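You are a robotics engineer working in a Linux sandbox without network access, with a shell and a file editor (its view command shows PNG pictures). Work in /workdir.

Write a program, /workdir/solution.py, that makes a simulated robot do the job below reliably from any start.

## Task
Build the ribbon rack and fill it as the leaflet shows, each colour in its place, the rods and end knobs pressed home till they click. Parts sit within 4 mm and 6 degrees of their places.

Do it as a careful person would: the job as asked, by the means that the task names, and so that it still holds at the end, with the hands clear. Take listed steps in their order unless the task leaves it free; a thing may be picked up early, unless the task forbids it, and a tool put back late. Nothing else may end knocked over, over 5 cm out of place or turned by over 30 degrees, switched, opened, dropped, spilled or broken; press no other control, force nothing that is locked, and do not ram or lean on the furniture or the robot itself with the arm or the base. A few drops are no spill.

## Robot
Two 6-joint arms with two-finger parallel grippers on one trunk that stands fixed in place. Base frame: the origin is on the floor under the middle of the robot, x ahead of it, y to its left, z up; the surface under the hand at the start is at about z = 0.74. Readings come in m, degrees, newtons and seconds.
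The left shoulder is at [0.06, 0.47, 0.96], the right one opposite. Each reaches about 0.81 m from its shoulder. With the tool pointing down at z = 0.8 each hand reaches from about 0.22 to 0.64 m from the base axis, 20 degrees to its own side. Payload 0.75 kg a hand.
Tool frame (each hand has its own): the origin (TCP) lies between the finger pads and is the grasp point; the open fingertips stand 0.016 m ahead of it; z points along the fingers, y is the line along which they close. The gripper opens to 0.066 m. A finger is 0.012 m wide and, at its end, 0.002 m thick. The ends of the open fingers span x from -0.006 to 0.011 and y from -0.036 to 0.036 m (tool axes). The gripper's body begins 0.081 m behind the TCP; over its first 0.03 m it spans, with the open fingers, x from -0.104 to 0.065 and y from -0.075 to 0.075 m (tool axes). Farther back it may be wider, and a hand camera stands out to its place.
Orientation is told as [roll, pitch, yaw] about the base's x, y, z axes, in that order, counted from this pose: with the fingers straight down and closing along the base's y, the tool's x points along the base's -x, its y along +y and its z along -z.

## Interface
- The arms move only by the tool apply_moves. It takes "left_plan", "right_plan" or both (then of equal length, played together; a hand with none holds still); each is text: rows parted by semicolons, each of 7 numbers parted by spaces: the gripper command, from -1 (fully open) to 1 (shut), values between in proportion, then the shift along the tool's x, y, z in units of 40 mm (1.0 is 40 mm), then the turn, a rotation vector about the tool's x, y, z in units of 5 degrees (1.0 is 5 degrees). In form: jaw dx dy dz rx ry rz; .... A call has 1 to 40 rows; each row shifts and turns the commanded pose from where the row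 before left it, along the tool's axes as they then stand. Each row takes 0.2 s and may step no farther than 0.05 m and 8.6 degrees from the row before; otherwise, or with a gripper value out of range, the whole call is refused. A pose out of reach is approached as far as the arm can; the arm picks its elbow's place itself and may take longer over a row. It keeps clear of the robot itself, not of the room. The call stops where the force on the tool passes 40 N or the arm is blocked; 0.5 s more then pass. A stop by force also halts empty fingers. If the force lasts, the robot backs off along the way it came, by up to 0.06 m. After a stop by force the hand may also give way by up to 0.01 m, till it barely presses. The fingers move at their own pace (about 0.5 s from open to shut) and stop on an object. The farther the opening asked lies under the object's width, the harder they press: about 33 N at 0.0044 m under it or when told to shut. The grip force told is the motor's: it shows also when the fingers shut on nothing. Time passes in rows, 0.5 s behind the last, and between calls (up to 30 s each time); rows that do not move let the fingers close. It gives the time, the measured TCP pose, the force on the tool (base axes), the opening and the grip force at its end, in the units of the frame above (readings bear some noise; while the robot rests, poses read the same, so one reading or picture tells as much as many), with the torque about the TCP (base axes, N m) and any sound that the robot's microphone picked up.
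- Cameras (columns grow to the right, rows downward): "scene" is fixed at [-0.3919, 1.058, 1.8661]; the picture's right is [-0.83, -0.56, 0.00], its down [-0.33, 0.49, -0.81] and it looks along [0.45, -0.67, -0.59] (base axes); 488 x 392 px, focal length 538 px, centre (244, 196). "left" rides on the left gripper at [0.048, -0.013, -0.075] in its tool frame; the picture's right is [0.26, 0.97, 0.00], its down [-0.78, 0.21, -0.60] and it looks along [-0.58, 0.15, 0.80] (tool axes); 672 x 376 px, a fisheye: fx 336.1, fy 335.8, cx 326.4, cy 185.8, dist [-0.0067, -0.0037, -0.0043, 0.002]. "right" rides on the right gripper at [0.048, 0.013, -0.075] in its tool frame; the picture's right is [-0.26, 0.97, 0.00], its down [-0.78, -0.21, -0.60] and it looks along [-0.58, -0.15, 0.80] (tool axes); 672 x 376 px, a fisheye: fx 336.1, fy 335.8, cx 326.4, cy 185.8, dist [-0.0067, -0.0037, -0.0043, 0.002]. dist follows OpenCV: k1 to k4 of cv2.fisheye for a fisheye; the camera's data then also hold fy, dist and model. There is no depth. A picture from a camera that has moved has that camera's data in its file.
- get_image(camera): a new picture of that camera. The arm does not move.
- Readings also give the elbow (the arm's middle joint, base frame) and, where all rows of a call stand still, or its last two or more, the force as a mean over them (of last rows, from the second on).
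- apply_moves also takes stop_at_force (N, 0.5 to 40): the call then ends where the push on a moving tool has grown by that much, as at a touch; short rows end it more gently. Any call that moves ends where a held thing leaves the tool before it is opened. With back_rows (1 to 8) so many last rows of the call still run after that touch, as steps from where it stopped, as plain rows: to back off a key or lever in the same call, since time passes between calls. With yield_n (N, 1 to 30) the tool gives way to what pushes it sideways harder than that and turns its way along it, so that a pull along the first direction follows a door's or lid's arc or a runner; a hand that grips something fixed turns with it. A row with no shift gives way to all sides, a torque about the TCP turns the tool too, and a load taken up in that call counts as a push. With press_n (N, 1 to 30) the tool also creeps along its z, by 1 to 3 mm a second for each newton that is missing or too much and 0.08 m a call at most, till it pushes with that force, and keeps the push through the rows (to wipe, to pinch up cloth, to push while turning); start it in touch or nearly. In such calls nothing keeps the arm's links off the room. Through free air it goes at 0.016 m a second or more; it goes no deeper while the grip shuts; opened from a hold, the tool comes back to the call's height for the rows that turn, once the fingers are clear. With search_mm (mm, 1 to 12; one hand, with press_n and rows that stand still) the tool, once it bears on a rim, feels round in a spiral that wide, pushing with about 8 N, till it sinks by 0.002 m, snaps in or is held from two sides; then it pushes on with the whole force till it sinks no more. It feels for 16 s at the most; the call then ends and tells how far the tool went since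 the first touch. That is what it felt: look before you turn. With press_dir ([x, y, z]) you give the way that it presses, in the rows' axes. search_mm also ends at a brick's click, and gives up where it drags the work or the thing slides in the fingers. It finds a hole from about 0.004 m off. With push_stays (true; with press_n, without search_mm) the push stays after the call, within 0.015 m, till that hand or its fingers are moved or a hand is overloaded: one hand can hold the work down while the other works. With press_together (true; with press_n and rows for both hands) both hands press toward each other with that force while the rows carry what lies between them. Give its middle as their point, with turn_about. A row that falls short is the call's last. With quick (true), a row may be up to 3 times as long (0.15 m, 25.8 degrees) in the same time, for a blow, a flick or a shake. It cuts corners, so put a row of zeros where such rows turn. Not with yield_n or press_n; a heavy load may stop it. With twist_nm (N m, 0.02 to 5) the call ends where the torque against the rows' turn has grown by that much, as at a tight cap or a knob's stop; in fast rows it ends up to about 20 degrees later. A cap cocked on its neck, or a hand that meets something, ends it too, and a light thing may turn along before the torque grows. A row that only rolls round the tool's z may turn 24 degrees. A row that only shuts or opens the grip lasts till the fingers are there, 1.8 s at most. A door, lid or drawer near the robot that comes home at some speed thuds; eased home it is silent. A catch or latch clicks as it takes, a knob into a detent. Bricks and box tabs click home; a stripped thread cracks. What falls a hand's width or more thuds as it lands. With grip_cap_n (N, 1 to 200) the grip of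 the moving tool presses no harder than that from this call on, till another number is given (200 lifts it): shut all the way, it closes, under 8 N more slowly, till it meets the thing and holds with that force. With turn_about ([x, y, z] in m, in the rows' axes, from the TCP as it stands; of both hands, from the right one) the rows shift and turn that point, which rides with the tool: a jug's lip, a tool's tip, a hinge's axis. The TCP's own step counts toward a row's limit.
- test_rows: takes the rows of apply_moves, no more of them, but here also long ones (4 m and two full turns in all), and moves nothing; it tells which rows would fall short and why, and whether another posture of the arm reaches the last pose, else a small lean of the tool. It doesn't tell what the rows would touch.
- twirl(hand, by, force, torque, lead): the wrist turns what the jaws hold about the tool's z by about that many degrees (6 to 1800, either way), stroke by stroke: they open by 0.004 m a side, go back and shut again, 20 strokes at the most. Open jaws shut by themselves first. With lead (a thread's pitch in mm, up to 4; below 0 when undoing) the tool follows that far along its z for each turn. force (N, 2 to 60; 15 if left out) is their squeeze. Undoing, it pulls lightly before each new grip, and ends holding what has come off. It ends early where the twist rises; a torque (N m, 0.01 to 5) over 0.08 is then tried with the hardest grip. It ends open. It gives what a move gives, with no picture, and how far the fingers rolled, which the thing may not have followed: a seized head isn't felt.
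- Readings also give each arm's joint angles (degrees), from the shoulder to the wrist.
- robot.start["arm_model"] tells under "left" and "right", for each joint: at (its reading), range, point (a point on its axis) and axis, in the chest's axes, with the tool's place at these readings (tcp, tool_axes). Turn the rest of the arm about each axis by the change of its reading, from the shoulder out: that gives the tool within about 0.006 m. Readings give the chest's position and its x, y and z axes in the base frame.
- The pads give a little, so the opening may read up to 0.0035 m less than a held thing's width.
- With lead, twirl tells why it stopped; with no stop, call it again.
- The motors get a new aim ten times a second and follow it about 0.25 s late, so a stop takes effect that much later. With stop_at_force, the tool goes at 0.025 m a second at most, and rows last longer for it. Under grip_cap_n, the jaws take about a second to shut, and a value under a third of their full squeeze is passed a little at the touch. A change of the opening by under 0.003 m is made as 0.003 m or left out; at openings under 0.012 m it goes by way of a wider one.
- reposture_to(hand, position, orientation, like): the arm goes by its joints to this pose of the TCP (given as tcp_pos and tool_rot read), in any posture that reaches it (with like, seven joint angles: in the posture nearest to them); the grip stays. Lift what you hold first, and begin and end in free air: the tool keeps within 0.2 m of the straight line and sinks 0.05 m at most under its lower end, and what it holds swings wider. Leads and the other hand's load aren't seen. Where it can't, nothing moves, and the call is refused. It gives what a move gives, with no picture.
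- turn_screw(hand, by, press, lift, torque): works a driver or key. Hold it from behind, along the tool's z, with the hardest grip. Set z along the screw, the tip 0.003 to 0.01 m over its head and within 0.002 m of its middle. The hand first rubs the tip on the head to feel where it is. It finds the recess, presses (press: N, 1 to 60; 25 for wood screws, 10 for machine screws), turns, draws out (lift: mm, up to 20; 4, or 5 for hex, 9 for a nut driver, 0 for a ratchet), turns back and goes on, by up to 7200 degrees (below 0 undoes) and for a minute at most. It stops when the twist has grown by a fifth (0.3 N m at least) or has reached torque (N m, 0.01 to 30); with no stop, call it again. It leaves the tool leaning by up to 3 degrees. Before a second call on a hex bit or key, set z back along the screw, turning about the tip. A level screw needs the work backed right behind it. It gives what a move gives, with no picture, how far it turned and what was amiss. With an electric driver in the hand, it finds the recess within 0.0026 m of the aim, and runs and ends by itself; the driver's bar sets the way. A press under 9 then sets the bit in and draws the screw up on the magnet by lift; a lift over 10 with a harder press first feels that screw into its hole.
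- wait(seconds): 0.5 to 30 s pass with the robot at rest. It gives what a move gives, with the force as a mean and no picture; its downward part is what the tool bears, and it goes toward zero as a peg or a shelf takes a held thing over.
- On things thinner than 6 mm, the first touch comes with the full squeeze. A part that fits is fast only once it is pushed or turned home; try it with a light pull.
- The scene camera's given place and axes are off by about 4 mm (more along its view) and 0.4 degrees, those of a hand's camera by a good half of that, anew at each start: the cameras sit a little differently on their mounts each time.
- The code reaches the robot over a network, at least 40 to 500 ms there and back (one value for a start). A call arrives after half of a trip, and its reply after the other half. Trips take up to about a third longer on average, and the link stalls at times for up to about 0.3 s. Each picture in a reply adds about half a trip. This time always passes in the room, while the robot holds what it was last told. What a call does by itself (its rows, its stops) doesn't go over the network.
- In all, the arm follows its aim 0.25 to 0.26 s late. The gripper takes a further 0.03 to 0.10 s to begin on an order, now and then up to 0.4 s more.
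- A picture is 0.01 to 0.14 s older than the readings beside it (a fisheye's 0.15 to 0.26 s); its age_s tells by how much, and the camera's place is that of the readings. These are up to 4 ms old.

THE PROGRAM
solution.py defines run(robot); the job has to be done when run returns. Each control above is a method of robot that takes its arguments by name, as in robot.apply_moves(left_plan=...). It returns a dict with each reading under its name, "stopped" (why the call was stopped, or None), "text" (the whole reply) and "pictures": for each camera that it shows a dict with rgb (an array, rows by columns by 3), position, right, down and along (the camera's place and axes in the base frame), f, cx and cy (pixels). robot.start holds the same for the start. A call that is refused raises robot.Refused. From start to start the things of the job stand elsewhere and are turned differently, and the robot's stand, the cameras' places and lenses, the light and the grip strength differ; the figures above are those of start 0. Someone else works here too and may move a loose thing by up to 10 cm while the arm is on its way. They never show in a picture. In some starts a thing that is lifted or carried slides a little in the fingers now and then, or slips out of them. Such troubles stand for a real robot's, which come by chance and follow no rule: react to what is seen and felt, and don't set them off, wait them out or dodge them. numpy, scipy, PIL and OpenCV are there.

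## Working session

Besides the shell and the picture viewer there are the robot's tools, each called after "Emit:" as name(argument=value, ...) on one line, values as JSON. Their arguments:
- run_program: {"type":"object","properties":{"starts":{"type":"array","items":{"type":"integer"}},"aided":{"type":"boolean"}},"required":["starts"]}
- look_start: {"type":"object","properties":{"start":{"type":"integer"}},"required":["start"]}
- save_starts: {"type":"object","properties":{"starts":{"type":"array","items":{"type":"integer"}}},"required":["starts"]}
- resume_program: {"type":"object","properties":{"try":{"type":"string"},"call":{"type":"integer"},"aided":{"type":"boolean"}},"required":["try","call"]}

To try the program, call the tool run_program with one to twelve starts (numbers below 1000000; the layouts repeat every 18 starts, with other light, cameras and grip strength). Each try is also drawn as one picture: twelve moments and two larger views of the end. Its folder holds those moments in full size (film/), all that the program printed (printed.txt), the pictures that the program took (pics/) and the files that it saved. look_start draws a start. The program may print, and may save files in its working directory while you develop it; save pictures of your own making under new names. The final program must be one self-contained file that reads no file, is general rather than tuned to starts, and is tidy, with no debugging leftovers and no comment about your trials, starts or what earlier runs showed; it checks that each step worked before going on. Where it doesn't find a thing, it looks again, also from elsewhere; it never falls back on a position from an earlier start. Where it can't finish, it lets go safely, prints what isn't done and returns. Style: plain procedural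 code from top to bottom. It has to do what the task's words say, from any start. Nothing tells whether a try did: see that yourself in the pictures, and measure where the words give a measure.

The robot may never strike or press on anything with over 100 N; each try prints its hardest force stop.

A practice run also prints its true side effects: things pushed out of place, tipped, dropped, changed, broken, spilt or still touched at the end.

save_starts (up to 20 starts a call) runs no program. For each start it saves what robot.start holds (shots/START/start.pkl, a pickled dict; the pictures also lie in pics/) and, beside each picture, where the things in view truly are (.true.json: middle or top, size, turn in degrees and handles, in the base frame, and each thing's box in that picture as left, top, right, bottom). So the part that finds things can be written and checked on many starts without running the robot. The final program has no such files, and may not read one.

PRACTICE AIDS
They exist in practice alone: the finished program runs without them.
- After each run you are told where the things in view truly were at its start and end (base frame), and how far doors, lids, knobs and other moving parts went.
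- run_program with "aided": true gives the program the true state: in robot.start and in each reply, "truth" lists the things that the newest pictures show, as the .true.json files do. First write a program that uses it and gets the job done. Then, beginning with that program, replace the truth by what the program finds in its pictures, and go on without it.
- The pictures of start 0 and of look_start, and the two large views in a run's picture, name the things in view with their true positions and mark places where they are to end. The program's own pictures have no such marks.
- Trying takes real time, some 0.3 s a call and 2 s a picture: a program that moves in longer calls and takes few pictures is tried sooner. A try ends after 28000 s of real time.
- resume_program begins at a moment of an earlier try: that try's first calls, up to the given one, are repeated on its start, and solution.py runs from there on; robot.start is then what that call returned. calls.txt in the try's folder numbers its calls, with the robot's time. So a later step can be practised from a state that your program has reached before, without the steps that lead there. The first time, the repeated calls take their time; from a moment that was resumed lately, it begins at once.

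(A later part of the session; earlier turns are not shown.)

```bash
cd /workdir/w; cat p3_filter.py
```

```text
# ---------------------------------------------------------------- the filter
# Each thing has a pose on its parent (None: the room) and six places in the covariance, for a small twist
# in its own frame. A hand's parent pose is what its readings and its arm's errors give.

ARM_SPREAD = np.r_[np.full(6, 2 * DEG), np.full(4, 0.7 * DEG), np.full(3, 10 * MM), np.full(3, 4 * MM),
                   np.full(3, 0.7 * DEG)]       # joint offsets, sag of four joints, arm's place, tool's place
WOBBLE = np.r_[np.full(3, 0.7 * MM), np.full(3, 0.2 * DEG)]     # what these errors leave unexplained
READ_MOUNT = {"left": from_twist(np.array([0.0477, -0.0126, -0.0738, -0.5434, -0.419, 1.2644])),
              "right": from_twist(np.array([0.0477, 0.0128, -0.0753, -0.448, -0.583, 1.7593]))}

things = {}
arms = {}
world = {}


def spread(mm, degrees, axes=None):
    """A covariance from spreads along and about some axes."""
    A = adjoint(pose(axes))
    return A @ np.diag(np.r_[np.ones(3) * mm * MM, np.ones(3) * degrees * DEG] ** 2) @ A.T


def reserve(count):
    size = len(world["cov"])
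    world["cov"] = np.pad(world["cov"], (0, count))
    return slice(size, size + count)


def put(name, parent, T, cov, form=None):
    """Sets a thing's pose anew, forgetting what was known of it."""
    if name not in things:
        things[name] = {"at": reserve(6), "shape": form}
    thing = things[name]
    thing.update(parent=parent, pose=T, lost=False)
    world["cov"][thing["at"], :] = world["cov"][:, thing["at"]] = 0
    world["cov"][thing["at"], thing["at"]] = cov


def loosen(name, cov):
    world["cov"][things[name]["at"], things[name]["at"]] += cov


def true_tool(hand, read):
    """Where the tool is at a reading, and how that depends on the arm's errors (a twist in the room)."""
    errors = arms[hand]["errors"]
    q = joints_for(hand, read)
    ideal, points, axes = links(hand, q)
    weight = np.einsum("ij,ij->i", np.cross(ideal[:3, 3] - ideal[:3, 2] * 0.1 - points, Z), axes)
    sag = np.zeros((6, 4))
    sag[1:5] = np.diag(weight[1:5] / [0.5, 0.3, 0.1, 0.1])
    bent, points, axes = links(hand, q + (errors[:6] + sag @ errors[6:10]) / DEG)
    T = moved(bent @ inverse(ideal) @ read, errors[10:13]) @ from_twist(errors[13:])
    joints = np.column_stack([np.cross(points + errors[10:13], axes), axes]).T
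    return T, np.hstack([joints, joints @ sag, np.eye(6, 3), adjoint(T)])


def where(name):
    if name is None:
        return np.eye(4)
    return (arms[name]["tool"] if name in HANDS else where(things[name]["parent"])) @ things[name]["pose"]


def on(parent, name):
    """A thing's pose in another thing's frame."""
    return inverse(where(parent)) @ where(name)


def dependence(name):
    """How a thing's pose, as a twist in the room, depends on the filter's state."""
    A = np.zeros((6, len(world["cov"])))
    while name is not None:
        A[:, things[name]["at"]] = adjoint(where(name))
        if name in HANDS:
            A[:, arms[name]["at"]] = arms[name]["slopes"]
        name = things[name]["parent"]
    return A


def relation(name, against):
    """How a thing's pose relative to another thing, as a twist in its own frame, depends on the state."""
    return adjoint(inverse(where(name))) @ (dependence(name) - dependence(against))


def doubt(name, against):
    A = relation(name, against)
    return A @ world["cov"] @ A.T


def hand_over(name, parent):
    """Lets a thing ride on another parent from now on."""
    thing, A, cov = things[name], relation(name, parent), world["cov"]
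    rows = A @ cov
    rows[:, thing["at"]] = rows @ A.T
    cov[thing["at"], :], cov[:, thing["at"]] = rows, rows.T
    thing.update(pose=on(parent, name), parent=parent)


def measure(name, against, T, cov):
    """Corrects the filter by a thing's pose on another thing, known to within cov."""
    A = relation(name, against)
    gain = world["cov"] @ A.T @ np.linalg.inv(A @ world["cov"] @ A.T + cov)
    correct(snapshot(), gain @ to_twist(inverse(on(against, name)) @ T))
    world["cov"] = world["cov"] - gain @ (A @ world["cov"])


def snapshot():
    return {n: t["pose"] for n, t in things.items()}, {h: a["errors"] for h, a in arms.items()}


def correct(start, change):
    """Sets the state to a snapshot plus a change."""
    for name, T in start[0].items():
        step = change[things[name]["at"]]
        things[name]["pose"] = T @ from_twist(step) if step.any() else T
    for hand, arm in arms.items():
        arm["errors"] = start[1][hand] + change[arm["at"]]
        arm["tool"], arm["slopes"] = true_tool(hand, arm["read"])


def note_pose(hand, read):
    """Takes a new reading of a tool's pose; the unexplained error is renewed as the arm moves."""
    arm, thing = arms[hand], things[hand]
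    distance, angle = apart(arm["read"], read)
    keep = np.exp(-(distance + angle * 0.003) / 0.06 - 0.01)
    thing["pose"] = from_twist(to_twist(thing["pose"]) * keep)
    world["cov"][thing["at"], :] *= keep
    world["cov"][:, thing["at"]] *= keep
    loosen(hand, np.diag(WOBBLE ** 2) * (1 - keep ** 2))
    arm["read"] = read
    arm["tool"], arm["slopes"] = true_tool(hand, read)


def read_pose(reply, hand):
    roll, pitch, yaw = reply[hand + "_tool_rot"]
    return pose(turn(Z, yaw) @ turn(Y, pitch) @ turn(X, roll) @ DOWN, reply[hand + "_tcp_pos"])


def note_gap(hand, gap):
    arms[hand]["gap"] = gap
    for side in (-1, 1):
        things[f"{hand} finger {side}"]["pose"] = pose(None, Y * side * gap / 2)


def start_filter(reply):
    for table in (things, arms, world):
        table.clear()
    world.update(cov=np.zeros((0, 0)), white={})
    for hand in HANDS:
        read = read_pose(reply, hand)
        arm = arms[hand] = {"at": reserve(len(ARM_SPREAD)), "errors": np.zeros(len(ARM_SPREAD)), "read": read}
        arm["tool"], arm["slopes"] = true_tool(hand, read)
        cov = np.diag(ARM_SPREAD ** 2)
        tip = np.hstack([np.eye(3), -skew(read[:3, 3])]) @ arm["slopes"]      # the tool's place is off by a few mm only
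        gain = cov @ tip.T @ np.linalg.inv(tip @ cov @ tip.T + np.eye(3) * (6 * MM) ** 2)
        world["cov"][arm["at"], arm["at"]] = cov - gain @ tip @ cov
        put(hand, None, np.eye(4), np.diag(WOBBLE ** 2), hand_shape())
        put(hand + " eye", hand, pose(READ_MOUNT[hand][:3, :3], [0.048, 0.013 * SIDE[hand], -0.0757]), spread(2.2, 0.25))
        for side in (-1, 1):
            put(f"{hand} finger {side}", hand, np.eye(4), spread(0, 0), finger_shape(side, True))
        note_gap(hand, reply[hand + "_finger_gap"])


# ---------------------------------------------------------------- pictures

# log(red / green), log(blue / green) against the table's grey: mean, spread along and across the way from
# grey to that mean; then the least and the most brightness against the table's.
COLOURS = {
    "beech": (0.26, -0.44, 0.11, 0.05, 0.3, 3.0), "walnut": (0.36, -0.32, 0.12, 0.055, 0.08, 1.1),
    "felt": (-0.42, -0.28, 0.14, 0.07, 0.15, 1.5), "plywood": (0.27, -0.33, 0.1, 0.05, 0.2, 1.1),
    "finger": (0.03, -0.06, 0.08, 0.08, 0.0, 0.75), "black": (0.02, -0.04, 0.07, 0.07, 0.0, 0.75),
    "red": (1.0, -0.02, 0.3, 0.12, 0.1, 2.0), "orange": (0.55, -0.85, 0.25, 0.12, 0.2, 2.5),
    "yellow": (0.16, -1.1, 0.35, 0.1, 0.2, 2.5), "green": (-0.65, -0.62, 0.25, 0.12, 0.1, 2.0),
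    "blue": (-0.5, 0.5, 0.22, 0.12, 0.1, 2.0), "purple": (0.42, 0.72, 0.25, 0.12, 0.1, 2.0),
    "pink": (0.58, 0.24, 0.2, 0.1, 0.25, 2.5), "teal": (-0.85, -0.06, 0.3, 0.09, 0.1, 2.0)}
NO_MARKS = np.zeros((0, 4))


def project(lens, points):
    """Pixels of points in the camera's frame."""
    radius = np.hypot(points[..., 0], points[..., 1]) + 1e-12
    angle = np.arctan2(radius, points[..., 2])
    scale = angle * np.polyval(np.r_[lens["dist"][::-1], 1], np.minimum(angle, 1.4) ** 2) / radius
    return points[..., :2] * scale[..., None] * [lens["f"], lens["fy"]] + [lens["cx"], lens["cy"]]


def pixel_step(lens, points, directions):
    """Pixels that points move for each metre along directions."""
    return (project(lens, points + directions * 1e-5) - project(lens, points)) / 1e-5


def in_frame(view, pixels, border=3):
    size = np.array(view["image"].shape[1::-1])
    inside = ((pixels > border) & (pixels < size - 1 - border)).all(-1)
    return inside & (np.linalg.norm(pixels - [view["lens"]["cx"], view["lens"]["cy"]], axis=-1) < 345)


def sample(image, pixels):
    flat = pixels.reshape(-1, 2).astype(np.float32)
    rows = np.pad(flat, ((0, -len(flat) % 256 + 256), (0, 0))).reshape(-1, 256, 2)
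    values = cv2.remap(image, rows, None, cv2.INTER_LINEAR, borderMode=cv2.BORDER_REPLICATE)
    return values.reshape(-1, *image.shape[2:])[:len(flat)].reshape(pixels.shape[:-1] + image.shape[2:])


def tint(rgb):
    """Two logarithmic colour ratios and the logarithm of the brightness."""
    logs = np.log(rgb + 8.0)
    return np.stack([logs[..., 0] - logs[..., 1], logs[..., 2] - logs[..., 1], np.log(rgb.mean(-1) + 2.0)], -1)


def likeness(tints, colour):
    """From 0 to 1: how well tints (against the table's) go with a colour."""
    if colour == "ribbon":
        return np.max([likeness(tints, one) for one in set(SPOOL_COLOURS) - {"black"}], axis=0)
    red, blue, along, across, dark, bright = COLOURS[colour]
    way = unit([red, blue])
    a, b = tints[..., 0] - red, tints[..., 1] - blue
    off = ((a * way[0] + b * way[1]) / along) ** 2 + ((b * way[0] - a * way[1]) / across) ** 2
    light = np.maximum(0, np.maximum(np.log(dark + 1e-3) - tints[..., 2], tints[..., 2] - np.log(bright)))
    return 1 / (1 + ((off + (light / 0.1) ** 2) / 6) ** 2)


def crosses(solid, eye, rays, lengths):
    """Which rays from the eye pass through a solid before they end."""
    skin = 0.3 * MM
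    if "planes" in solid:
        planes, offsets, near, far = solid["planes"], solid["offsets"] - skin, 0, lengths
    else:
        axis, start = solid["axis"], eye - solid["start"]
        planes = np.array([-axis, axis])
        offsets = planes @ solid["start"] + [-skin, solid["length"] - skin]
        flat, start = rays - np.outer(rays @ axis, axis), start - axis * (start @ axis)
        a, b = (flat ** 2).sum(1) + 1e-12, flat @ start
        root = np.sqrt(np.maximum(b * b - a * (start @ start - (solid["radius"] - skin) ** 2), 0))
        near, far = np.maximum((-b - root) / a, 0), np.minimum((-b + root) / a, lengths)
    slopes = rays @ planes.T + 1e-12
    meets = (offsets - planes @ eye) / slopes
    return np.maximum(near, np.where(slopes < 0, meets, -9).max(1)) < np.minimum(far, np.where(slopes > 0, meets, 9).min(1))


def hidden(hand, points, but=()):
    """Which points, in the frame of a hand's camera, lie behind a known thing."""
    lengths = np.linalg.norm(points, axis=1)
    rays = points / lengths[:, None]
    covered = np.zeros(len(points), bool)
    camera = inverse(where(hand + " eye"))
    for name, thing in things.items():
        if thing["shape"] is None or thing["lost"] or name == hand or name in but:
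            continue
        T = camera @ where(name)
        eye = inverse(T)[:3, 3]
        for solid in thing["shape"]["solids"]:
            centre = apply(T, solid["centre"])
            ahead = rays @ centre
            near = np.flatnonzero((centre @ centre - np.maximum(ahead, 0) ** 2 < solid["reach"] ** 2)
                                  & (lengths > ahead - solid["reach"]) & ~covered)
            if len(near):
                covered[near] = crosses(solid, eye, rays[near] @ T[:3, :3], lengths[near])
    return covered


def facing_edges(form, eye):
    """The edge points of a shape that face an eye: place, direction, way out, kind (OUTLINE if against the
    background) and the spacing that they stand for."""
    rows = [form["edges"]]
    for solid in form["solids"]:
        if solid.get("sides"):
            axis, to_eye = solid["axis"], eye - solid["start"]
            to_eye = to_eye - axis * (to_eye @ axis)
            cosine = min(solid["radius"] / np.linalg.norm(to_eye), 1)
            for side in (-1, 1):
                out = unit(to_eye) * cosine + side * np.cross(axis, unit(to_eye)) * np.sqrt(1 - cosine ** 2)
                a = (solid["start"] + out * solid["radius"]) / MM
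                rows.append(straight_edge(a, a + axis * solid["length"] / MM, out + 0.3 * unit(to_eye),
                                          out - 0.3 * unit(to_eye), OUTLINE))
    rows = np.vstack(rows)
    sight = eye - rows[:, :3]
    sight /= np.linalg.norm(sight, axis=1)[:, None]
    a, b, kind = (sight * rows[:, 6:9]).sum(1), (sight * rows[:, 9:12]).sum(1), rows[:, 12]
    if form["colour"] == "finger":
        return rows[:, :3], rows[:, 3:6], rows[:, 6:9], np.full(len(rows), OUTLINE), rows[:, 13]
    outline = (a * b < 0) & (kind != HOLLOW)
    keep = outline | ((kind == CREASE) & (np.minimum(a, b) > 0.12)) | ((kind == HOLLOW) & (a > 0.25))
    out = np.where((kind == HOLLOW)[:, None], rows[:, 9:12], rows[:, 6:9] + rows[:, 9:12])
    return rows[keep, :3], rows[keep, 3:6], out[keep], np.where(outline, OUTLINE, kind)[keep], rows[keep, 13]


def visible_edges(view, names):
    """The edge points of these things that the picture should show, some 4 pixels apart."""
    hand, lens = view["hand"], view["lens"]
    camera = inverse(where(hand + " eye"))
    found = []
    for number, name in enumerate(names):
        T = camera @ where(name)
        local, along, out, kind, spacing = facing_edges(things[name]["shape"], inverse(T)[:3, 3])
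        points = apply(T, local)
        runs = pixel_step(lens, points, along @ T[:3, :3].T)
        speed = np.linalg.norm(runs, axis=1) + 1e-9
        normals = runs[:, ::-1] * [-1, 1] / speed[:, None]
        normals *= np.sign((pixel_step(lens, points, out @ T[:3, :3].T) * normals).sum(1))[:, None]
        keep = in_frame(view, project(lens, points)) & (points[:, 2] > 0) & (spacing * speed > 3)
        found.append(np.column_stack([local, points, normals, kind, np.full(len(kind), number)])[keep])
    found = np.vstack(found)
    own = np.array([name.startswith(hand) for name in names])[found[:, 9].astype(int)]
    fingers = [name for name in names if name.startswith(hand)]
    found = found[np.where(own, ~hidden(hand, found[:, 3:6], fingers), ~hidden(hand, found[:, 3:6]))]
    pixels = project(lens, found[:, 3:6])
    own = np.array([name.startswith(hand) for name in names])[found[:, 9].astype(int)]
    found = found[own | (sample(view["fingers"], pixels) < 0.5)]
    return {"local": found[:, :3], "pixels": project(lens, found[:, 3:6]), "normals": found[:, 6:8],
            "kind": found[:, 8], "thing": found[:, 9].astype(int)}


def paint(view, names, grow):
    """A mask of where these things lie in the picture, grown by some pixels."""
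    mask = np.zeros(view["image"].shape[:2], np.uint8)
    camera = inverse(where(view["hand"] + " eye"))
    for name in names:
        for solid in things[name]["shape"]["solids"]:
            corners = apply(camera @ where(name), solid["corners"])
            corners = corners[corners[:, 2] > 0.002]
            if len(corners) > 2:
                rim = corners[cv2.convexHull((corners[:, :2] / corners[:, 2:]).astype(np.float32), returnPoints=False)[:, 0]]
                steps = np.linspace(0, 1, 6, endpoint=False)[:, None]
                rim = (rim[:, None] * (1 - steps) + np.roll(rim, -1, 0)[:, None] * steps).reshape(-1, 3)
                cv2.fillPoly(mask, [project(view["lens"], rim).round().astype(np.int32)], 1)
    return cv2.dilate(mask, cv2.getStructuringElement(cv2.MORPH_ELLIPSE, (2 * grow + 1,) * 2)).astype(np.float32)


def edge_candidates(view, edges, names, widths):
    """Across each edge point, the three likeliest edges of the picture: offsets and scores."""
    reach = np.ceil(widths.max()) + 3
    steps = np.arange(-reach, reach + 0.1, 0.5)
    normals = edges["normals"][:, None]
    line = edges["pixels"][:, None] + steps[:, None] * normals
    rgb = sum(sample(view["image"], line + side * normals[..., ::-1] * [-1, 1]) for side in (-1, 0, 1)) / 3
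    slope = np.linalg.norm(rgb[:, 2:] - rgb[:, :-2], axis=2)[:, 2:-2]
    before, peak, after = slope[:, :-2], slope[:, 1:-1], slope[:, 2:]
    inner, outer = rgb[:, :-8], rgb[:, 8:]
    offsets = steps[4:-4] + np.clip(0.25 * (before - after) / np.minimum(before - 2 * peak + after, -1e-6), -0.25, 0.25)
    contrast = np.linalg.norm(inner - outer, axis=2) / (inner.mean(2) + outer.mean(2) + 50)
    score = np.clip(contrast / 0.12, 0, 1) * np.clip(peak / 5, 0, 1) * (0.8 + 0.2 * peak / (peak.max(1, keepdims=True) + 1e-6))
    tints = [tint(side) - view["white"] for side in (inner, outer)]
    for number, name in enumerate(names):
        rows = edges["thing"] == number
        inside, outside = (likeness(t[rows], things[name]["shape"]["colour"]) for t in tints)
        kind, darker = edges["kind"][rows, None], (tints[1] - tints[0])[rows, :, 2] < -0.03
        score[rows] *= np.select([kind == OUTLINE, kind == CREASE],
                                 [(0.1 + 0.9 * inside) * (1 - 0.4 * outside), 0.7 * np.minimum(inside, outside)],
                                 (0.2 + 0.8 * inside) * darker)
    score *= (peak > before) & (peak >= after) & (abs(offsets) < widths[:, None])
    best = np.argsort(-score, axis=1)[:, :3]
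    return np.take_along_axis(offsets, best, 1), np.take_along_axis(score, best, 1)


def edge_slopes(view, edges, relative):
    """How far the edge points have moved across their edges, and how that depends on their things' twists."""
    T = np.array(relative)[edges["thing"]]
    points = np.einsum("nij,nj->ni", T[:, :3, :3], edges["local"]) + T[:, :3, 3]
    pixels = project(view["lens"], points)
    pull = np.column_stack([((project(view["lens"], points + T[:, :3, k] * 1e-5) - pixels) * edges["normals"]).sum(1)
                            for k in range(3)]) / 1e-5
    return ((pixels - edges["pixels"]) * edges["normals"]).sum(1), np.hstack([pull, np.cross(edges["local"], pull)])


def settle(view, names):
    """Fits these things' edges to the picture and corrects the filter's poses. Gives the covariance that
    follows and each thing's marks: for each edge point its pixel, its kind and whether it was found."""
    eye, count = view["hand"] + " eye", len(names)
    start, cov = snapshot(), world["cov"]
    model_error = block_diag(*[spread(0.08, 0.1) if "finger" in name else spread(0.15, 0.1) for name in names])
    extra, change, after = np.zeros(6 * count), np.zeros(len(cov)), None
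    for stage in range(4):
        A = np.vstack([relation(name, eye) for name in names])
        before = A @ cov @ A.T + model_error
        edges = visible_edges(view, names)
        thing = edges["thing"]
        if len(thing) == 0:
            return cov, {name: NO_MARKS for name in names}
        slopes = edge_slopes(view, edges, [on(eye, name) for name in names])[1]
        own = before.reshape(count, 6, count, 6)[np.arange(count), :, np.arange(count)]
        doubts = np.sqrt(np.einsum("ni,nij,nj->n", slopes, own[thing], slopes))
        widths = np.clip((3 * doubts + 2).clip(0, 18) / 2 ** stage, 3, None)
        offsets, scores = edge_candidates(view, edges, names, widths)
        for sharpen in (0.6, 0.4, 0.28):
            relative = [on(eye, name) @ from_twist(extra[6 * k:6 * k + 6]) for k, name in enumerate(names)]
            gone, slopes = edge_slopes(view, edges, relative)
            misses = offsets - gone[:, None]
            weights = scores / (1 + (misses / (widths * sharpen)[:, None]) ** 2) ** 2
            best = weights.argmax(1)[:, None]
            miss, weight, score = (np.take_along_axis(v, best, 1)[:, 0] for v in (misses, weights, scores))
            weighted = slopes * (weight / (widths * 0.3) ** 2)[:, None]
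            H = block_diag(*[weighted[thing == k].T @ slopes[thing == k] for k in range(count)])
            pull = np.concatenate([weighted[thing == k].T @ miss[thing == k] for k in range(count)])
            mixing = np.linalg.inv(np.eye(6 * count) + H @ before)
            force = mixing @ (pull + H @ (A @ change + extra))
            change, extra = cov @ (A.T @ force), model_error @ force
            correct(start, change)
        if widths.max() <= 3:
            break
    after = cov - cov @ A.T @ (mixing @ H) @ A @ cov
    good = (abs(miss) < 1.2) & (score > 0.15)
    return (after + after.T) / 2, {name: np.column_stack([edges["pixels"], edges["kind"], good])[thing == k]
                                   for k, name in enumerate(names)}


def support(marks, kinds=(OUTLINE, HOLLOW)):
    """How many edge points of these kinds should show, and which share of them was found."""
    found = marks[np.isin(marks[:, 2], kinds), 3]
    return len(found), found.sum() / max(1, len(found))


def pixel_doubts(view, names):
    """For each thing of which the picture should show enough: by how many pixels its edges may be off."""
    eye, edges = view["hand"] + " eye", visible_edges(view, names)
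    slopes = edge_slopes(view, edges, [on(eye, name) for name in names])[1]
    own = [slopes[edges["thing"] == k] for k in range(len(names))]
    return {name: np.sqrt(((rows @ doubt(name, eye)) * rows).sum(1).mean())
            for name, rows in zip(names, own) if len(rows) >= 6}


def fit(view, sought=()):
    """Corrects the filter by a picture, beginning with the things whose places in it are best known.
    Things whose edges aren't where they should be are left out."""
    hand, view["marks"] = view["hand"], {}
    left = [name for name, thing in things.items() if thing["shape"] and len(thing["shape"]["edges"])
            and not thing["lost"] and not name.startswith(OTHER[hand])]
    for first in (True, False):
        doubts = pixel_doubts(view, left) if left else {}
        least = min([value for name, value in doubts.items() if things[name]["parent"] != hand], default=0)
        limit = np.clip(2 * least, 5, 12) if first and not sought else 5
        names = [name for name, value in doubts.items() if value < limit or name in sought]
        left = [name for name in doubts if name not in names]
        start = snapshot()
        while names:
            cov, marks = settle(view, names)
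            view["marks"].update(marks)
            poor = [name for name in names if support(marks[name])[1] < (0.5 if doubts[name] < 3 else 0.65)]
            if not poor:
                world["cov"] = cov
                break
            correct(start, np.zeros(len(cov)))
            names = [name for name in names if name not in poor]


def plane_pixels(view, points):
    """Pixels of points of the room, and whether the picture shows them past the fingers."""
    local = apply(inverse(where(view["hand"] + " eye")), points)
    pixels = project(view["lens"], local)
    return pixels, in_frame(view, pixels) & (local[..., 2] > 0) & (sample(view["fingers"], pixels) < 0.5)


def make_view(hand, picture):
    """Takes in a hand's picture with the reading that comes with it."""
    axes = np.column_stack([picture["right"], picture["down"], picture["along"]])
    u, _, v = np.linalg.svd(axes)
    note_pose(hand, pose(u @ v, picture["position"]) @ inverse(READ_MOUNT[hand]))
    view = {"hand": hand, "marks": {}, "lens": {key: picture[key] for key in ("f", "fy", "cx", "cy", "dist")},
            "image": cv2.GaussianBlur(picture["rgb"].astype(np.float32), (0, 0), 0.6)}
    fingers = [f"{hand} finger {side}" for side in (-1, 1)]
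    view["fingers"] = paint(view, fingers, 5 if hand in world["white"] else 16)
    xs, ys = np.meshgrid(np.arange(0.3, 0.66, 0.008), np.arange(-0.6, 0.55, 0.008))
    pixels, shown = plane_pixels(view, np.column_stack([xs.ravel(), ys.ravel(), np.full(xs.size, TABLE)]))
    tints = tint(sample(view["image"], pixels[shown]))
    tints = tints[(tints[:, 2] > np.log(55)) & (tints[:, 2] < np.log(215))]
    white = world["white"].get(hand, np.array([0, 0.03, np.log(130)]))
    for window in (0.06, 0.04) if hand in world["white"] else (0.22, 0.12, 0.06):
        grey = tints[np.linalg.norm(tints[:, :2] - white[:2], axis=1) < window]
        if len(grey) > 150:
            white = np.median(grey, axis=0)
    world["white"].setdefault(hand, white)
    view["white"] = white.astype(np.float32)
    return view
```

```bash
cd /workdir/w; cat p4_find.py p5_move.py
```

```text
# ---------------------------------------------------------------- finding things

def footprints(group, T, eye, height, size, cell):
    """For each colour of some shapes that lie at T: where the eye sees it, cast on a level plane."""
    labels = np.zeros((size, size), np.uint8)
    colours = sorted({form["colour"] for form, _ in group})
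    for form, place in group:
        for solid in form["solids"]:
            rays = apply(T @ place, solid["corners"]) - eye
            cast = eye[:2] + rays[:, :2] * (height - eye[2]) / np.minimum(rays[:, 2:], -0.02)
            corners = cv2.convexHull(((cast - T[:2, 3]) / cell + size // 2).astype(np.float32))
            cv2.fillConvexPoly(labels, (corners * 16).astype(np.int32), colours.index(form["colour"]) + 1, shift=4)
    return {colour: (labels == k + 1).astype(np.float32) for k, colour in enumerate(colours)}


def scan(view, group, rest, centre, reach, yaws, cell, known=()):
    """Slides and turns a group of shapes over the picture, as it lies level in a resting pose. Gives the
    best pose for each turn with its score (1 at the most), the best first. known: things that cover their places."""
    eye = where(view["hand"] + " eye")[:3, 3]
    radius = max(np.linalg.norm(apply(place, solid["corners"]), axis=1).max()
                 for form, place in group for solid in form["solids"])
    half = int((radius * 1.3 + 0.012) / cell)
    steps = np.arange(-int(reach / cell) - half, int(reach / cell) + half + 1) * cell
    grid = np.stack(np.broadcast_arrays(centre[0] + steps, centre[1] + steps[:, None], rest[2, 3]), -1)
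    pixels, shown = plane_pixels(view, grid)
    shown &= sample(paint(view, known, 2), pixels) < 0.5
    tints = tint(sample(view["image"], pixels)) - view["white"]
    evidence = {colour: ((2 * likeness(tints, colour) - 1) * shown).astype(np.float32)
                for colour in {form["colour"] for form, _ in group}}
    band = np.ones((2 * int(np.clip(radius / 12 / cell, 2, 3)) + 1,) * 2)
    results = []
    for yaw in yaws:
        T = pose(turn(Z, yaw), [centre[0], centre[1], 0]) @ rest
        scores = 0
        for colour, inside in footprints(group, T, eye, rest[2, 3], 2 * half + 1, cell).items():
            rim, around = inside - cv2.erode(inside, band), cv2.dilate(inside, band) - inside
            template = sum(share * mask / (mask.sum() + 1) for share, mask in ((0.3, inside), (0.3, rim), (-0.4, around)))
            scores = scores + cv2.matchTemplate(evidence[colour], template, cv2.TM_CCORR) / len(evidence)
        _, score, _, (column, row) = cv2.minMaxLoc(scores)
        results.append((score, moved(T, [steps[column + half], steps[row + half], 0])))
    return sorted(results, key=lambda result: -result[0])


def seen(view, name, share=0.6, count=12, kinds=(OUTLINE, HOLLOW)):
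    points, found = support(view["marks"].get(name, NO_MARKS), kinds)
    return points >= count and found >= share


def save_filter():
    return snapshot(), world["cov"].copy(), {n: (t["parent"], t["lost"]) for n, t in things.items()}


def restore_filter(saved):
    world["cov"] = saved[1].copy()
    for name, (parent, lost) in saved[2].items():
        things[name].update(parent=parent, lost=lost)
    correct(saved[0], np.zeros(len(saved[1])))


SPOOL_HOMES = [(x, y, 34) for x in (-98, 0, 98) for y in (84, 28, -28, -84)]
RODS, KNOBS, SPOOLS = ([f"{kind} {k + 1}" for k in range(n)] for kind, n in (("rod", 3), ("knob", 3), ("spool", 12)))
LEAFLET = [("red", "orange", "yellow", "green", "blue"), ("purple", "pink", "purple", "pink"), ("teal", "black", "teal")]
SPOOL_COLOURS = [colour for row in LEAFLET for colour in row]
FLAT = (0, 0, 1)


def add_parts():
    """Enters all things, as not yet found, with the parts in their holders."""
    put("mat", None, np.eye(4), spread(0, 0), mat_shape())
    put("tray", None, np.eye(4), spread(0, 0), tray_shape())
    put("base", None, np.eye(4), spread(0, 0), base_shape())
    put("bar", None, np.eye(4), spread(0, 0), bar_shape())
    put("upright", "mat", shift(0.3, -0.4, 6 + TENON), spread([0.5, 0.3, 0.1], [0.3, 0.1, 0.2]), upright_shape())
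    for name, home, end in zip(RODS, ROD_HOMES, ROD_ENDS):
        put(name, "mat", shift(*home), spread([0.3, 0.7, 0.2], [0.2, 0, 0.3]), rod_shape(end))
    for name, home in zip(KNOBS, KNOB_HOMES):
        put(name, "mat", shift(*home), spread([0.3, 0.7, 0.2], [0.3, 0, 0.5]), knob_shape())
    for name, home in zip(SPOOLS, SPOOL_HOMES):
        put(name, "tray", shift(*home), spread([0.3, 0.7, 0.2], [0.3, 0, 0.3]), spool_shape("ribbon"))
    for name in ["mat", "tray", "base", "bar", "upright"] + RODS + KNOBS + SPOOLS:
        things[name]["lost"] = True


def read_colours(view):
    """Adds what the picture shows of each spool's colour to its votes."""
    camera = where(view["hand"] + " eye")
    for name in SPOOLS:
        T = where(name)
        up = unit((inverse(T) @ camera)[:3, 3] * [1, 0, 1])
        rim = np.array([turn(Y, a) @ up * SPOOL_RADIUS * MM + Y * y * MM for a in range(-40, 41, 10) for y in (-3, 0, 3)])
        pixels, shown = plane_pixels(view, apply(T, rim))
        tints = tint(sample(view["image"], pixels[shown])) - view["white"]
        votes = np.array([likeness(tints, colour).sum() for colour in SPOOL_COLOURS])
        things[name]["votes"] = things[name].get("votes", 0) + votes
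    rows, columns = linear_sum_assignment([-np.sqrt(things[name]["votes"]) for name in SPOOLS])
    for row, column in zip(rows, columns):
        things[SPOOLS[row]]["shape"]["colour"] = SPOOL_COLOURS[column]
        things[SPOOLS[row]]["sure"] = things[SPOOLS[row]]["votes"][column] > max(8, 0.8 * things[SPOOLS[row]]["votes"].max())


def find_holder(view, name, parts, centre):
    """Looks for the mat or the tray with the parts on it."""
    group = [(things[name]["shape"], np.eye(4))] + [(things[part]["shape"], things[part]["pose"]) for part in parts[::-1]]
    rest = pose(None, [0, 0, TABLE])
    saved = save_filter()
    T = scan(view, group, rest, centre, 0.2, range(-30, 31, 5), 5 * MM)[0][1]
    score, T = scan(view, group, rest, T[:2, 3], 0.05, heading(T) + np.arange(-6, 7, 2), 3 * MM)[0]
    put(name, None, T, spread([8, 8, 0.01], [0.001, 0.001, 3]))
    for part in parts:
        things[part]["lost"] = False
    fit(view, [name] + parts)
    if seen(view, name, 0.7, 50) and sum(seen(view, part, 0.6, 8) for part in parts) >= len(parts) // 2:
        return True
    restore_filter(saved)
    return False


def try_poses(view, name, candidates, cov):
    """Fits a thing to the picture from each of some poses in the room, and keeps the fit with the most
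    edge points found. A thing that is about where it was known to be corrects the arm's errors too."""
    eye, saved, best = view["hand"] + " eye", save_filter(), None
    for T in candidates:
        off = to_twist(inverse(where(name)) @ T)
        if things[name]["lost"] or off @ np.linalg.solve(doubt(name, eye) + cov(T) + spread(3, 2), off) > 16:
            put(name, None, T, cov(T))
        else:
            measure(name, eye, inverse(where(eye)) @ T, cov(T) + spread(3, 2))
        fit(view, [name])
        points, share = support(view["marks"].get(name, NO_MARKS))
        if best is None or points * (2 * share - 1) > best[0]:
            best = points * (2 * share - 1), view["marks"], save_filter()
        restore_filter(saved)
    restore_filter(best[2])
    view["marks"] = best[1]
    return saved


def level(mm, degrees, up=0.1, tilt=0.05):
    """The covariance of a thing that lies on something level, as a function of its pose."""
    return lambda T: spread([mm, mm, up], [tilt, tilt, degrees], T[:3, :3].T)


def find_base(view, centre, reach=0.2):
    group = [(things["base"]["shape"], np.eye(4))]
    rest = pose(None, [0, 0, TABLE + BASE_SIZE[2] * MM])
    T = scan(view, group, rest, centre, reach, range(0, 180, 6), 5 * MM)[0][1]
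    saved = try_poses(view, "base", [T @ pose(turn(Z, yaw)) for yaw in (0, 90, 180, 270)], level(8, 3))
    if seen(view, "base", 0.75, 60) and seen(view, "base", 0.6, 30, [HOLLOW]):
        return True
    restore_filter(saved)
    return False


# ---------------------------------------------------------------- moving
# A joint rests short of its command: it sags under the arm's weight, and friction holds it within a band.
# A second filter follows the commanded pose, the sags and the bands, and the commands lead by that lag.

LAG = np.array([-2.6, -1.5, -1.0, -1.0, 0.15, 1.04, 0.43, 0.16, 0.21, 0.13])     # four sags a metre, six bands
LAG_SPREAD = np.array([0.35, 0.5, 2.0, 2.0, 0.03, 0.12, 0.07, 0.04, 0.04, 0.04])
AIM_NOISE = spread(0.55, 0.15)
STIFFNESS = np.array([2.8, 4.2, 4.0, 1.15, 2.7, 0.23])                           # N m a degree
OPEN = 66 * MM


class Trouble(Exception):
    """A step has not worked."""


def start_arms(robot):
    start_filter(robot.start)
    world.update(robot=robot, reply=robot.start)
    for hand, arm in arms.items():
        arm.update(opening=OPEN, ways=np.zeros(6), lag=LAG, weight=0, push=np.zeros(3), push_at=np.zeros(3),
                   lag_cov=np.diag(np.r_[np.zeros(6), LAG_SPREAD] ** 2))
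        q = joints_for(hand, arm["read"])
        reset_aim(hand, links(hand, q + lag(hand, q, np.zeros(6)))[0], 0.7)


def joint_twists(hand, q):
    """The tool's twist in the room for a degree of each joint."""
    _, points, axes = links(hand, q)
    return np.column_stack([np.cross(points, axes), axes]).T * DEG


def lag_slopes(hand, q, ways):
    T, points, axes = links(hand, q)
    lever = np.einsum("ij,ij->i", np.cross(Z, T[:3, 3] - T[:3, 2] * 0.1 - points), axes)
    return np.hstack([np.diag(lever)[:, 1:5], np.diag(ways * [1, 0.2 + 1.8 * lever[1], 1, 1, 1, 1])])


def lag(hand, q, ways):
    """By how many degrees the commands lie ahead of the joints."""
    arm = arms[hand]
    T = links(hand, q)[0]
    weight = -Z * arm["weight"]
    wrench = np.r_[arm["push"] - weight, np.cross(apply(T, arm["push_at"]), arm["push"]) - np.cross(T[:3, 3], weight)]
    return lag_slopes(hand, q, ways) @ arm["lag"] + wrench @ joint_twists(hand, q) / DEG / STIFFNESS


def reset_aim(hand, T, share):
    """Takes T for the commanded pose, give or take a share of the bands and sags."""
    arm = arms[hand]
    q = joints_for(hand, T)
    A = joint_twists(hand, q) * share * (arm["lag"][4:] + 0.4)
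    arm.update(aim=T, lag_cov=block_diag(A @ A.T, arm["lag_cov"][6:, 6:]))


def learn_lag(hand, before):
    """Corrects the lags by the joints that have clearly moved the way they were led."""
    arm = arms[hand]
    q = joints_for(hand, arm["read"])
    led = (arm["ways"] != 0) & ((abs(q - before) > 0.4) | arm["far"])
    if not led.any():
        return
    to_joints = np.linalg.inv(joint_twists(hand, q))
    A = np.hstack([-to_joints, lag_slopes(hand, q, arm["ways"])])[led]
    noise = to_joints @ adjoint(arm["read"])
    noise = (noise @ AIM_NOISE @ noise.T + np.eye(6) * 0.06 ** 2)[np.ix_(led, led)]
    cov = arm["lag_cov"] + np.diag(np.r_[np.zeros(6), LAG_SPREAD * 0.06] ** 2)
    A0 = adjoint(arm["read"])
    cov[:6, :6] += A0 @ spread(0.1, 0.02) @ A0.T
    gain = cov @ A.T @ np.linalg.inv(A @ cov @ A.T + noise)
    change = gain @ (joints_for(hand, arm["aim"]) - q - lag(hand, q, arm["ways"]))[led]
    arm.update(aim=from_twist(change[:6]) @ arm["aim"], lag=arm["lag"] + change[6:], lag_cov=cov - gain @ A @ cov)


def reading_for(hand, T):
    """What the readings say when the tool is truly at T."""
    distance, angle = apart(where(hand), T)
    T = T @ from_twist(-to_twist(things[hand]["pose"]) * np.exp(-(distance + angle * 0.003) / 0.06))
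    read = T
    for _ in range(3):
        read = read @ inverse(true_tool(hand, read)[0]) @ T
    return read


def line(A, B, step=30, twist=5):
    """Poses on the straight way from A to B, one for each row; step in mm, twist in degrees."""
    distance, angle = apart(A, B)
    count = int(max(distance / (step * MM), angle / twist)) + 1
    return [blend(A, B, (k + 1) / count) for k in range(count)]


def sweep(hand, A, B):
    """Poses on the way from A to B by the joints."""
    a, b = joints_for(hand, A), joints_for(hand, B)
    poses = [links(hand, a + (b - a) * part)[0] for part in np.linspace(0, 1, 7)]
    distance, angle = np.sum([apart(P, Q) for P, Q in zip(poses, poses[1:])], axis=0)
    count = int(max(distance / 0.04, angle / 7.5)) + 1
    return [links(hand, a + (b - a) * (k + 1) / count)[0] for k in range(count - 1)] + [B]


def rows_for(hand, path, opening):
    """The rows that take the tool along a path of true poses."""
    arm, rows = arms[hand], []
    reached, ways, run = joints_for(hand, arm["read"]), np.zeros(6), np.zeros(6)
    for T in path:
        q = joints_for(hand, reading_for(hand, T))
        step = np.where(abs(q - reached) > 0.05, q - reached, 0)
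        run = np.where(step * run < 0, step, run + step)
        ways, reached = np.sign(run), reached + step
        for aim in line(arm["aim"], links(hand, q + lag(hand, q, ways))[0], 49, 8.4):
            rows.append(np.r_[1 - 2 * opening / OPEN, to_twist(inverse(arm["aim"]) @ aim) / np.repeat([0.04, 5 * DEG], 3)])
            arm["aim"] = aim
    arm.update(ways=np.where(abs(run) > 0.5, ways, 0), far=abs(run) > 2)
    return rows


def take_reply(reply):
    world["reply"] = reply
    for hand in HANDS:
        note_pose(hand, read_pose(reply, hand))
        note_gap(hand, reply[hand + "_finger_gap"])


def drive(paths, openings=None, rest=2, free=True, **options):
    """Takes the hands along their paths of true poses. free: they are not meant to touch anything."""
    plans, before = {}, {hand: joints_for(hand, arms[hand]["read"]) for hand in paths}
    for hand, path in paths.items():
        arms[hand]["opening"] = (openings or {}).get(hand, arms[hand]["opening"])
        plans[hand] = rows_for(hand, path, arms[hand]["opening"])
    count = max(len(rows) for rows in plans.values()) + rest
    for hand, rows in plans.items():
        rows += [np.r_[1 - 2 * arms[hand]["opening"] / OPEN, np.zeros(6)]] * (count - len(rows))
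    for first in range(0, count, 40):
        texts = {hand + "_plan": "; ".join(" ".join(f"{value:.6f}" for value in row) for row in rows[first:first + 40])
                 for hand, rows in plans.items()}
        take_reply(world["robot"].apply_moves(**texts, **options))
        if world["reply"]["stopped"]:
            for hand in paths:
                reset_aim(hand, arms[hand]["read"], 0.7)
            raise Trouble(f"a move was stopped: {world['reply']['stopped']}")
    for hand in paths:
        if free:
            learn_lag(hand, before[hand])


def move(hand, T, step=30, **options):
    drive({hand: line(where(hand), T, step, min(5, step / 2))}, **options)


def grip(hand, opening, rest=3):
    drive({hand: []}, {hand: opening}, rest)


def look(hand, sought=()):
    view = make_view(hand, world["robot"].get_image(camera=hand)["pictures"][hand])
    fit(view, sought)
    return view


def tool_pose(p, yaw=0, pitch=0):
    """A pose with the fingers down, then swung forward by pitch and turned by yaw."""
    return pose(turn(Z, yaw) @ turn(Y, -pitch) @ DOWN, p)
```

```bash
cd /workdir/w; cat p6_plan.py p7_grasp.py
```

```text
# ---------------------------------------------------------------- free space

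def depths(solid, points):
    """About how far points, in a solid's frame, lie outside it."""
    if "planes" in solid:
        return (points @ solid["planes"].T - solid["offsets"]).max(1)
    along = (points - solid["start"]) @ solid["axis"]
    across = np.linalg.norm(points - solid["start"] - np.outer(along, solid["axis"]), axis=1)
    return np.maximum(across - solid["radius"], np.maximum(-along, along - solid["length"]))


def skin(form):
    """Points spread over a shape's surface."""
    if "skin" not in form:
        found = []
        for solid in form["solids"]:
            cell, corners = np.clip(solid["reach"] / 6, 4 * MM, 14 * MM), solid["corners"]
            parts = np.linspace(0, 1, int(2 * solid["reach"] / cell) + 2)[:, None, None, None]
            points = np.vstack([corners, (corners[:, None] * parts + corners * (1 - parts)).reshape(-1, 3)])
            points = points[depths(solid, points) > -MM]
            found.append(points[np.unique((points / cell).round(), axis=0, return_index=True)[1]])
        form["skin"] = np.vstack(found)
    return form["skin"]


def riding(name, carrier):
    return name is not None and (name == carrier or riding(things[name]["parent"], carrier))


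def obstacles(hand, but=()):
    """The solids that a hand has to keep clear of, each with the room's pose in its frame and its middle."""
    found = [(solid, inverse(T), apply(T, solid["centre"])) for name, thing in things.items()
             if thing["shape"] and not thing["lost"] and not riding(name, hand) and name not in but
             for T in [where(name)] for solid in thing["shape"]["solids"]]
    return found, np.array([middle for _, _, middle in found]), np.array([solid["reach"] for solid, _, _ in found])


def hand_points(hand, opening, loaded=False):
    """Points of a hand and, if loaded, of what it holds, in the tool's frame."""
    points = [skin(things[hand]["shape"])]
    points += [skin(things[f"{hand} finger {side}"]["shape"]) + Y * side * opening / 2 for side in (-1, 1)]
    points += [apply(thing["pose"], skin(thing["shape"])) for name, thing in things.items()
               if loaded and thing["parent"] == hand and not name.startswith(hand)]
    return np.vstack(points)


def clearance(points, around, enough=0.03):
    """How far points of the room stay from the table and from some obstacles, up to enough."""
    solids, middles, reaches = around
    least = min(enough, points[:, 2].min() - TABLE)
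    outside = np.maximum(np.maximum(points.min(0) - middles, middles - points.max(0)), 0)
    for k in np.flatnonzero(np.linalg.norm(outside, axis=1) < reaches + enough):
        least = min(least, depths(solids[k][0], apply(solids[k][1], points)).min())
    return least


def raised(hand, T, height):
    """A pose lifted to a height, and drawn toward the shoulder where the arm needs that."""
    T = moved(T, Z * max(0, height - T[2, 3]))
    inward = unit((shoulder(hand) - T[:3, 3]) * [1, 1, 0])
    return next((P for P in (moved(T, inward * k * 0.01) for k in range(20)) if ease(hand, P) > 2), T)


def route(hand, T, opening):
    """The lowest path to a pose that keeps well clear of everything."""
    here, around = where(hand), obstacles(hand)
    points, best = hand_points(hand, opening, True), None
    wanted = min([0.02] + [clearance(apply(P, points), around) - 2 * MM for P in (here, T)])
    for height in (0, 0.86, 0.91, 0.96, 1.01, 1.06):
        over = [raised(hand, P, height) if P[2, 3] < height else P for P in (here, T)]
        path = sweep(hand, *over)
        path = line(here, over[0], 35) * (over[0] is not here) + path + line(over[1], T, 35) * (over[1] is not T)
        checks = [blend(A, B, part) for A, B in zip([here] + path, path) for part in (0.5, 1)]
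        spare = min(clearance(apply(P, points), around) - min(0.02, wanted + 0.15 * min(apart(P, here)[0], apart(P, T)[0]))
                    for P in checks)
        if best is None or spare > best[0]:
            best = spare, path
        if spare >= 0:
            break
    return best[1]


def travel(goals, openings=None):
    """Takes hands to their goals through free space."""
    openings = openings or {}
    drive({hand: route(hand, T, max(arms[hand]["gap"], openings.get(hand, 0))) for hand, T in goals.items()}, openings)


def gaze(target, distance, azimuth, slant):
    """The tool's pose at which its camera has a target in the clear part of its picture."""
    R = tool_pose(target, azimuth, slant - 27)
    return R @ pose(None, -turn(Y, -27) @ Z * distance) @ shift(-48, 0, 75)


def bearing(hand, point):
    """The direction in which a point lies from a hand's shoulder."""
    way = point - shoulder(hand)
    return np.arctan2(way[1], way[0]) / DEG


def survey():
    spots = {"left": np.array([0.45, 0.26, TABLE]), "right": np.array([0.45, -0.38, TABLE])}
    holders = {"left": ("mat", ["upright"] + RODS + KNOBS), "right": ("tray", SPOOLS)}
    for azimuth, slant in ((0, 27), (-25, 35), (25, 35)):
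        travel({hand: gaze(spots[hand], 0.42, azimuth, slant) for hand in HANDS})
        for hand, (name, parts) in holders.items():
            view = make_view(hand, world["robot"].get_image(camera=hand)["pictures"][hand])
            if not things[name]["lost"] or not find_holder(view, name, parts, spots[hand][:2] + [0, 0.09 * (name == "mat")]):
                fit(view)
            if not things[name]["lost"]:
                spots[hand] = apply(where(name), [0, -0.1 * (name == "mat"), 0])
                if name == "tray":
                    read_colours(view)
    middle = (spots["left"] + spots["right"]) / 2
    for hand in HANDS:
        travel({hand: gaze(middle, 0.38, bearing(hand, middle), 35)})
        view = make_view(hand, world["robot"].get_image(camera=hand)["pictures"][hand])
        find_base(view, middle[:2])


# ---------------------------------------------------------------- grasps
# A grasp is the tool's pose in a part's frame. A style is a grasp with the part's width there and a cost;
# it stands for all the grasps that the part's symmetries make of it.

ROLLS = [pose(turn(Y, angle)) for angle in range(0, 360, 10)]


def style(place, yaw, lean, depth, width, cost, side=np.eye(4)):
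    """place: the point between the pads, in mm; depth: how far that lies ahead of the TCP."""
    G = shift(*place) @ side @ tool_pose((0, 0, 0), yaw, lean) @ shift(-2.5, 0, -depth)
    return {"grasp": G, "width": width * MM, "opening": min(OPEN, (width + 17) * MM), "cost": cost}


def styles(name):
    """The ways to hold a part, and its symmetries."""
    if name in SPOOLS:
        return ([style((0, 0, 0), 90, lean, depth, 56, abs(lean - 15) / 100) for lean, depth in ((0, 6), (12, 6), (22, 6), (45, 11), (60, 11))],
                ROLLS + [R @ pose(turn(X, 180)) for R in ROLLS])
    if name in KNOBS:
        return [style((0, -1, 0), yaw, lean, 10, 25, abs(lean - 35) / 200)
                for yaw, leans in ((90, (0, 20, 35, 50)), (-90, (0, 20, 35, 50))) for lean in leans], ROLLS
    if name in RODS:
        end = ROD_ENDS[RODS.index(name)]
        return ([style((0, -4, 0), -90, lean, 8, 20.3, 0) for lean in (0, 15, 30)]
                + [style((0, -s, 0), yaw, lean, 9, 11.7, (35 - lean) / 200)
                   for s in (37, end - 37) for yaw in (90, -90) for lean in (0, 20, 35)]), ROLLS
    if name == "upright":
        return [style((12, 0, 92), 0, lean, 5, 17.8, abs(lean - 25) / 200) for lean in (0, 15, 25, 35, 45)], [np.eye(4)]


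def merit(hand, T, points, around):
    """From below 0 (not possible) to 1: how well a tool pose, and the way to it along the fingers, suits a hand."""
    eased = ease(hand, T)
    if eased > 0:
        eased = min(eased, ease(hand, T @ shift(0, 0, -50)) + 5)
    if eased <= 0:
        return -1
    clear = min(clearance(apply(T @ shift(0, 0, -back), points), around, 0.012) + back * 0.1 * MM for back in (0, 20, 45))
    tips = clearance(apply(T, points[points[:, 2] < -0.03]), around)
    return min(eased / 30, 1) ** 0.5 * np.clip(min((clear - MM) / (4 * MM), (tips - 4 * MM) / (14 * MM)), -1, 1)


def grasp_options(hand, name, T):
    """For each style, with the part at T: its merit and its best grasp."""
    ways, symmetries = styles(name)
    before, things[name]["pose"] = things[name]["pose"], inverse(where(things[name]["parent"])) @ T
    around = obstacles(hand, [other for other in things if other != name and riding(other, OTHER[hand])])
    things[name]["pose"] = before
    options = []
    for way in ways:
        points = hand_points(hand, way["opening"])
        grasps = [S @ way["grasp"] for S in symmetries]
        merits = [merit(hand, T @ G, points, around) - way["cost"] - 0.1 * (1 + (T @ G)[2, 2]) if (T @ G)[2, 2] < -0.2 else -1
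                  for G in grasps]
        options.append(dict(way, merit=max(merits), grasp=grasps[int(np.argmax(merits))]))
    return options


def hand_solids(hand, G, opening):
    """A hand's solids as obstacles, with its tool at G."""
    parts = [(things[hand]["shape"], G)]
    parts += [(things[f"{hand} finger {side}"]["shape"], G @ pose(None, Y * side * opening / 2)) for side in (-1, 1)]
    found = [(solid, inverse(T), apply(T, solid["centre"])) for form, T in parts for solid in form["solids"]]
    return found, np.array([middle for _, _, middle in found]), np.array([solid["reach"] for solid, _, _ in found])


def meeting(grasps):
    """The best pose in the air for a part that both hands hold by these grasps, and its merit."""
    left, right = (grasps[hand][:3, 2] for hand in HANDS)
    own = np.column_stack([unit(left + right), unit(left - right), np.cross(unit(left + right), unit(left - right))])
    level = np.column_stack([-Z, -Y, np.cross(Z, Y)])
    poses = [pose(turn(Y, -ahead) @ turn(Z, yaw) @ turn(X, bank) @ level @ own.T, [x, 0, 0.99])
             for x in (0.33, 0.39) for ahead in (0, 25) for yaw in (-30, 0, 30) for bank in (-15, 15)]
    merits = [min(ease(hand, T @ G @ shift(0, 0, -back)) for hand, G in grasps.items() for back in (0, 70)) for T in poses]
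    return poses[int(np.argmax(merits))], max(merits) / 30


def plan_carry(name, goal, hands=HANDS):
    """How to get a part to its goal in one of these hands: a list of steps, each a hand, a style with the
    grasp to take and the grasp as it is counted from then on, and the pose at which it is passed over."""
    ends = {hand: grasp_options(hand, name, goal) for hand in hands}
    starts = {hand: grasp_options(hand, name, where(name)) for hand in HANDS}
    best = max(((min(a["merit"], b["merit"]), [(hand, a, b["grasp"], None)]) for hand in hands
                for a, b in zip(starts[hand], ends[hand])), key=lambda plan: plan[0])
    if best[0] > 0.4:
        return best[1]
    up = pose(None, 2 * Z)
    for taker in hands:
        giver = OTHER[taker]
        for a in sorted(starts[giver], key=lambda way: -way["merit"])[:5]:
            around = hand_solids(giver, up @ a["grasp"], a["width"] + 0.008)
            for b in sorted(ends[taker], key=lambda way: -way["merit"])[:4]:
                points = hand_points(taker, b["opening"])
                for S in styles(name)[1][::2]:
                    G = S @ b["grasp"]
                    worth = 0.8 * min(a["merit"], b["merit"]) + 0.1 * (a["merit"] + b["merit"]) - 0.2
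                    if worth <= max(best[0], 0) or not -0.5 < G[:3, 2] @ a["grasp"][:3, 2] < 0.6:
                        continue
                    clear = clearance(apply(up @ G, points), around)
                    bodies = clearance(apply(up @ G, points[points[:, 2] < -0.04]), around, 0.05)
                    worth *= min(1, clear / (5 * MM), (bodies - 0.01) / 0.03)
                    if worth > max(best[0], 0):
                        T, room = meeting({giver: a["grasp"], taker: G})
                        if worth * min(room, 1) > best[0]:
                            best = worth * min(room, 1), [(giver, a, a["grasp"], None), (taker, dict(b, grasp=G), b["grasp"], T)]
    if best[0] <= 0:
        raise Trouble(f"there is no way to carry the {name}")
    return best[1]


def close_in(hand, name, way, counted):
    """From before a grasp: looks, moves in, shuts the fingers and lets the part ride on the hand."""
    G = way["grasp"]
    look(hand, [name])
    move(hand, where(name) @ G @ shift(0, 0, -24), 20)
    look(hand, [name])
    move(hand, where(name) @ G, 10)
    grip(hand, 0, 4)
    if abs(arms[hand]["gap"] - way["width"] + MM) > 3 * MM:
        raise Trouble(f"the {name} is not between the fingers")
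    off = to_twist(on(hand, name) @ G) * [1, 0, 1, 0, 1, 0]
    A = adjoint(counted)
    put(name, hand, from_twist(off) @ inverse(counted), A @ spread([1, 0.15, 1], [0.4, 1.5, 0.4]) @ A.T)


def let_go(hand, opening, back=50):
    grip(hand, opening, 2)
    move(hand, where(hand) @ shift(0, 0, -back), 15)


def fetch(name, goal, hands=HANDS):
    """Picks a part up so that it can be put at its goal. Gives the hand that holds it."""
    for hand, way, counted, place in plan_carry(name, goal, hands):
        before = way["grasp"] @ shift(0, 0, -65)
        log("step", hand, name, "merit", round(way["merit"], 2), "G", tw(way["grasp"]), "q", joints_for(hand, (where(name) if place is None else place) @ way["grasp"]))
        if place is None:
            travel({hand: where(name) @ before}, {hand: way["opening"]})
            close_in(hand, name, way, counted)
            move(hand, moved(where(hand), Z * 0.035), 12)
        else:
            giver = OTHER[hand]
            travel({giver: place @ on(name, giver), hand: place @ before}, {hand: way["opening"]})
            look(giver, [name])
            close_in(hand, name, way, counted)
            let_go(giver, arms[giver]["gap"] + 0.014)
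            look(giver, [name])
        look(hand, [name])
    return hand


def plan_brace(hand, spot, other_tool, other_opening):
    """The tool's pose on the upright at which its shut fingertips bear on the back, behind a spot."""
    U, points = where("upright"), hand_points(hand, 0)
    around = obstacles(hand, [name for name in things if riding(name, OTHER[hand])] + ["upright"])
    other = hand_solids(OTHER[hand], other_tool, other_opening)
    best = 0, None
    for yaw in range(-135, -44, 15):
        for lean in (45, 55, 65):
            T = tool_pose((0, 0, 0), yaw, lean)
            turned = apply(T, points)
            tip = turned[np.argmin(turned[:, 1] + 9 * (points[:, 2] < 0.01))]
            T = moved(T, np.array([spot[0], UPRIGHT_HALF, spot[1]]) * MM - tip)
            plate = min(depths(things["upright"]["shape"]["solids"][0], apply(T, points[points[:, 2] < -0.03])).min() / 0.02, 1)
            worth = min(merit(hand, U @ T, points, around), plate, (clearance(apply(U @ T, points[points[:, 2] < -0.03]), other, 0.06) - 0.01) / 0.04)
            worth -= abs(yaw + 90) / 400
            if worth > best[0]:
                best = worth, T
    log("brace", best[0], tw(best[1]), joints_for(hand, U @ best[1]))
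    return best[1]
```

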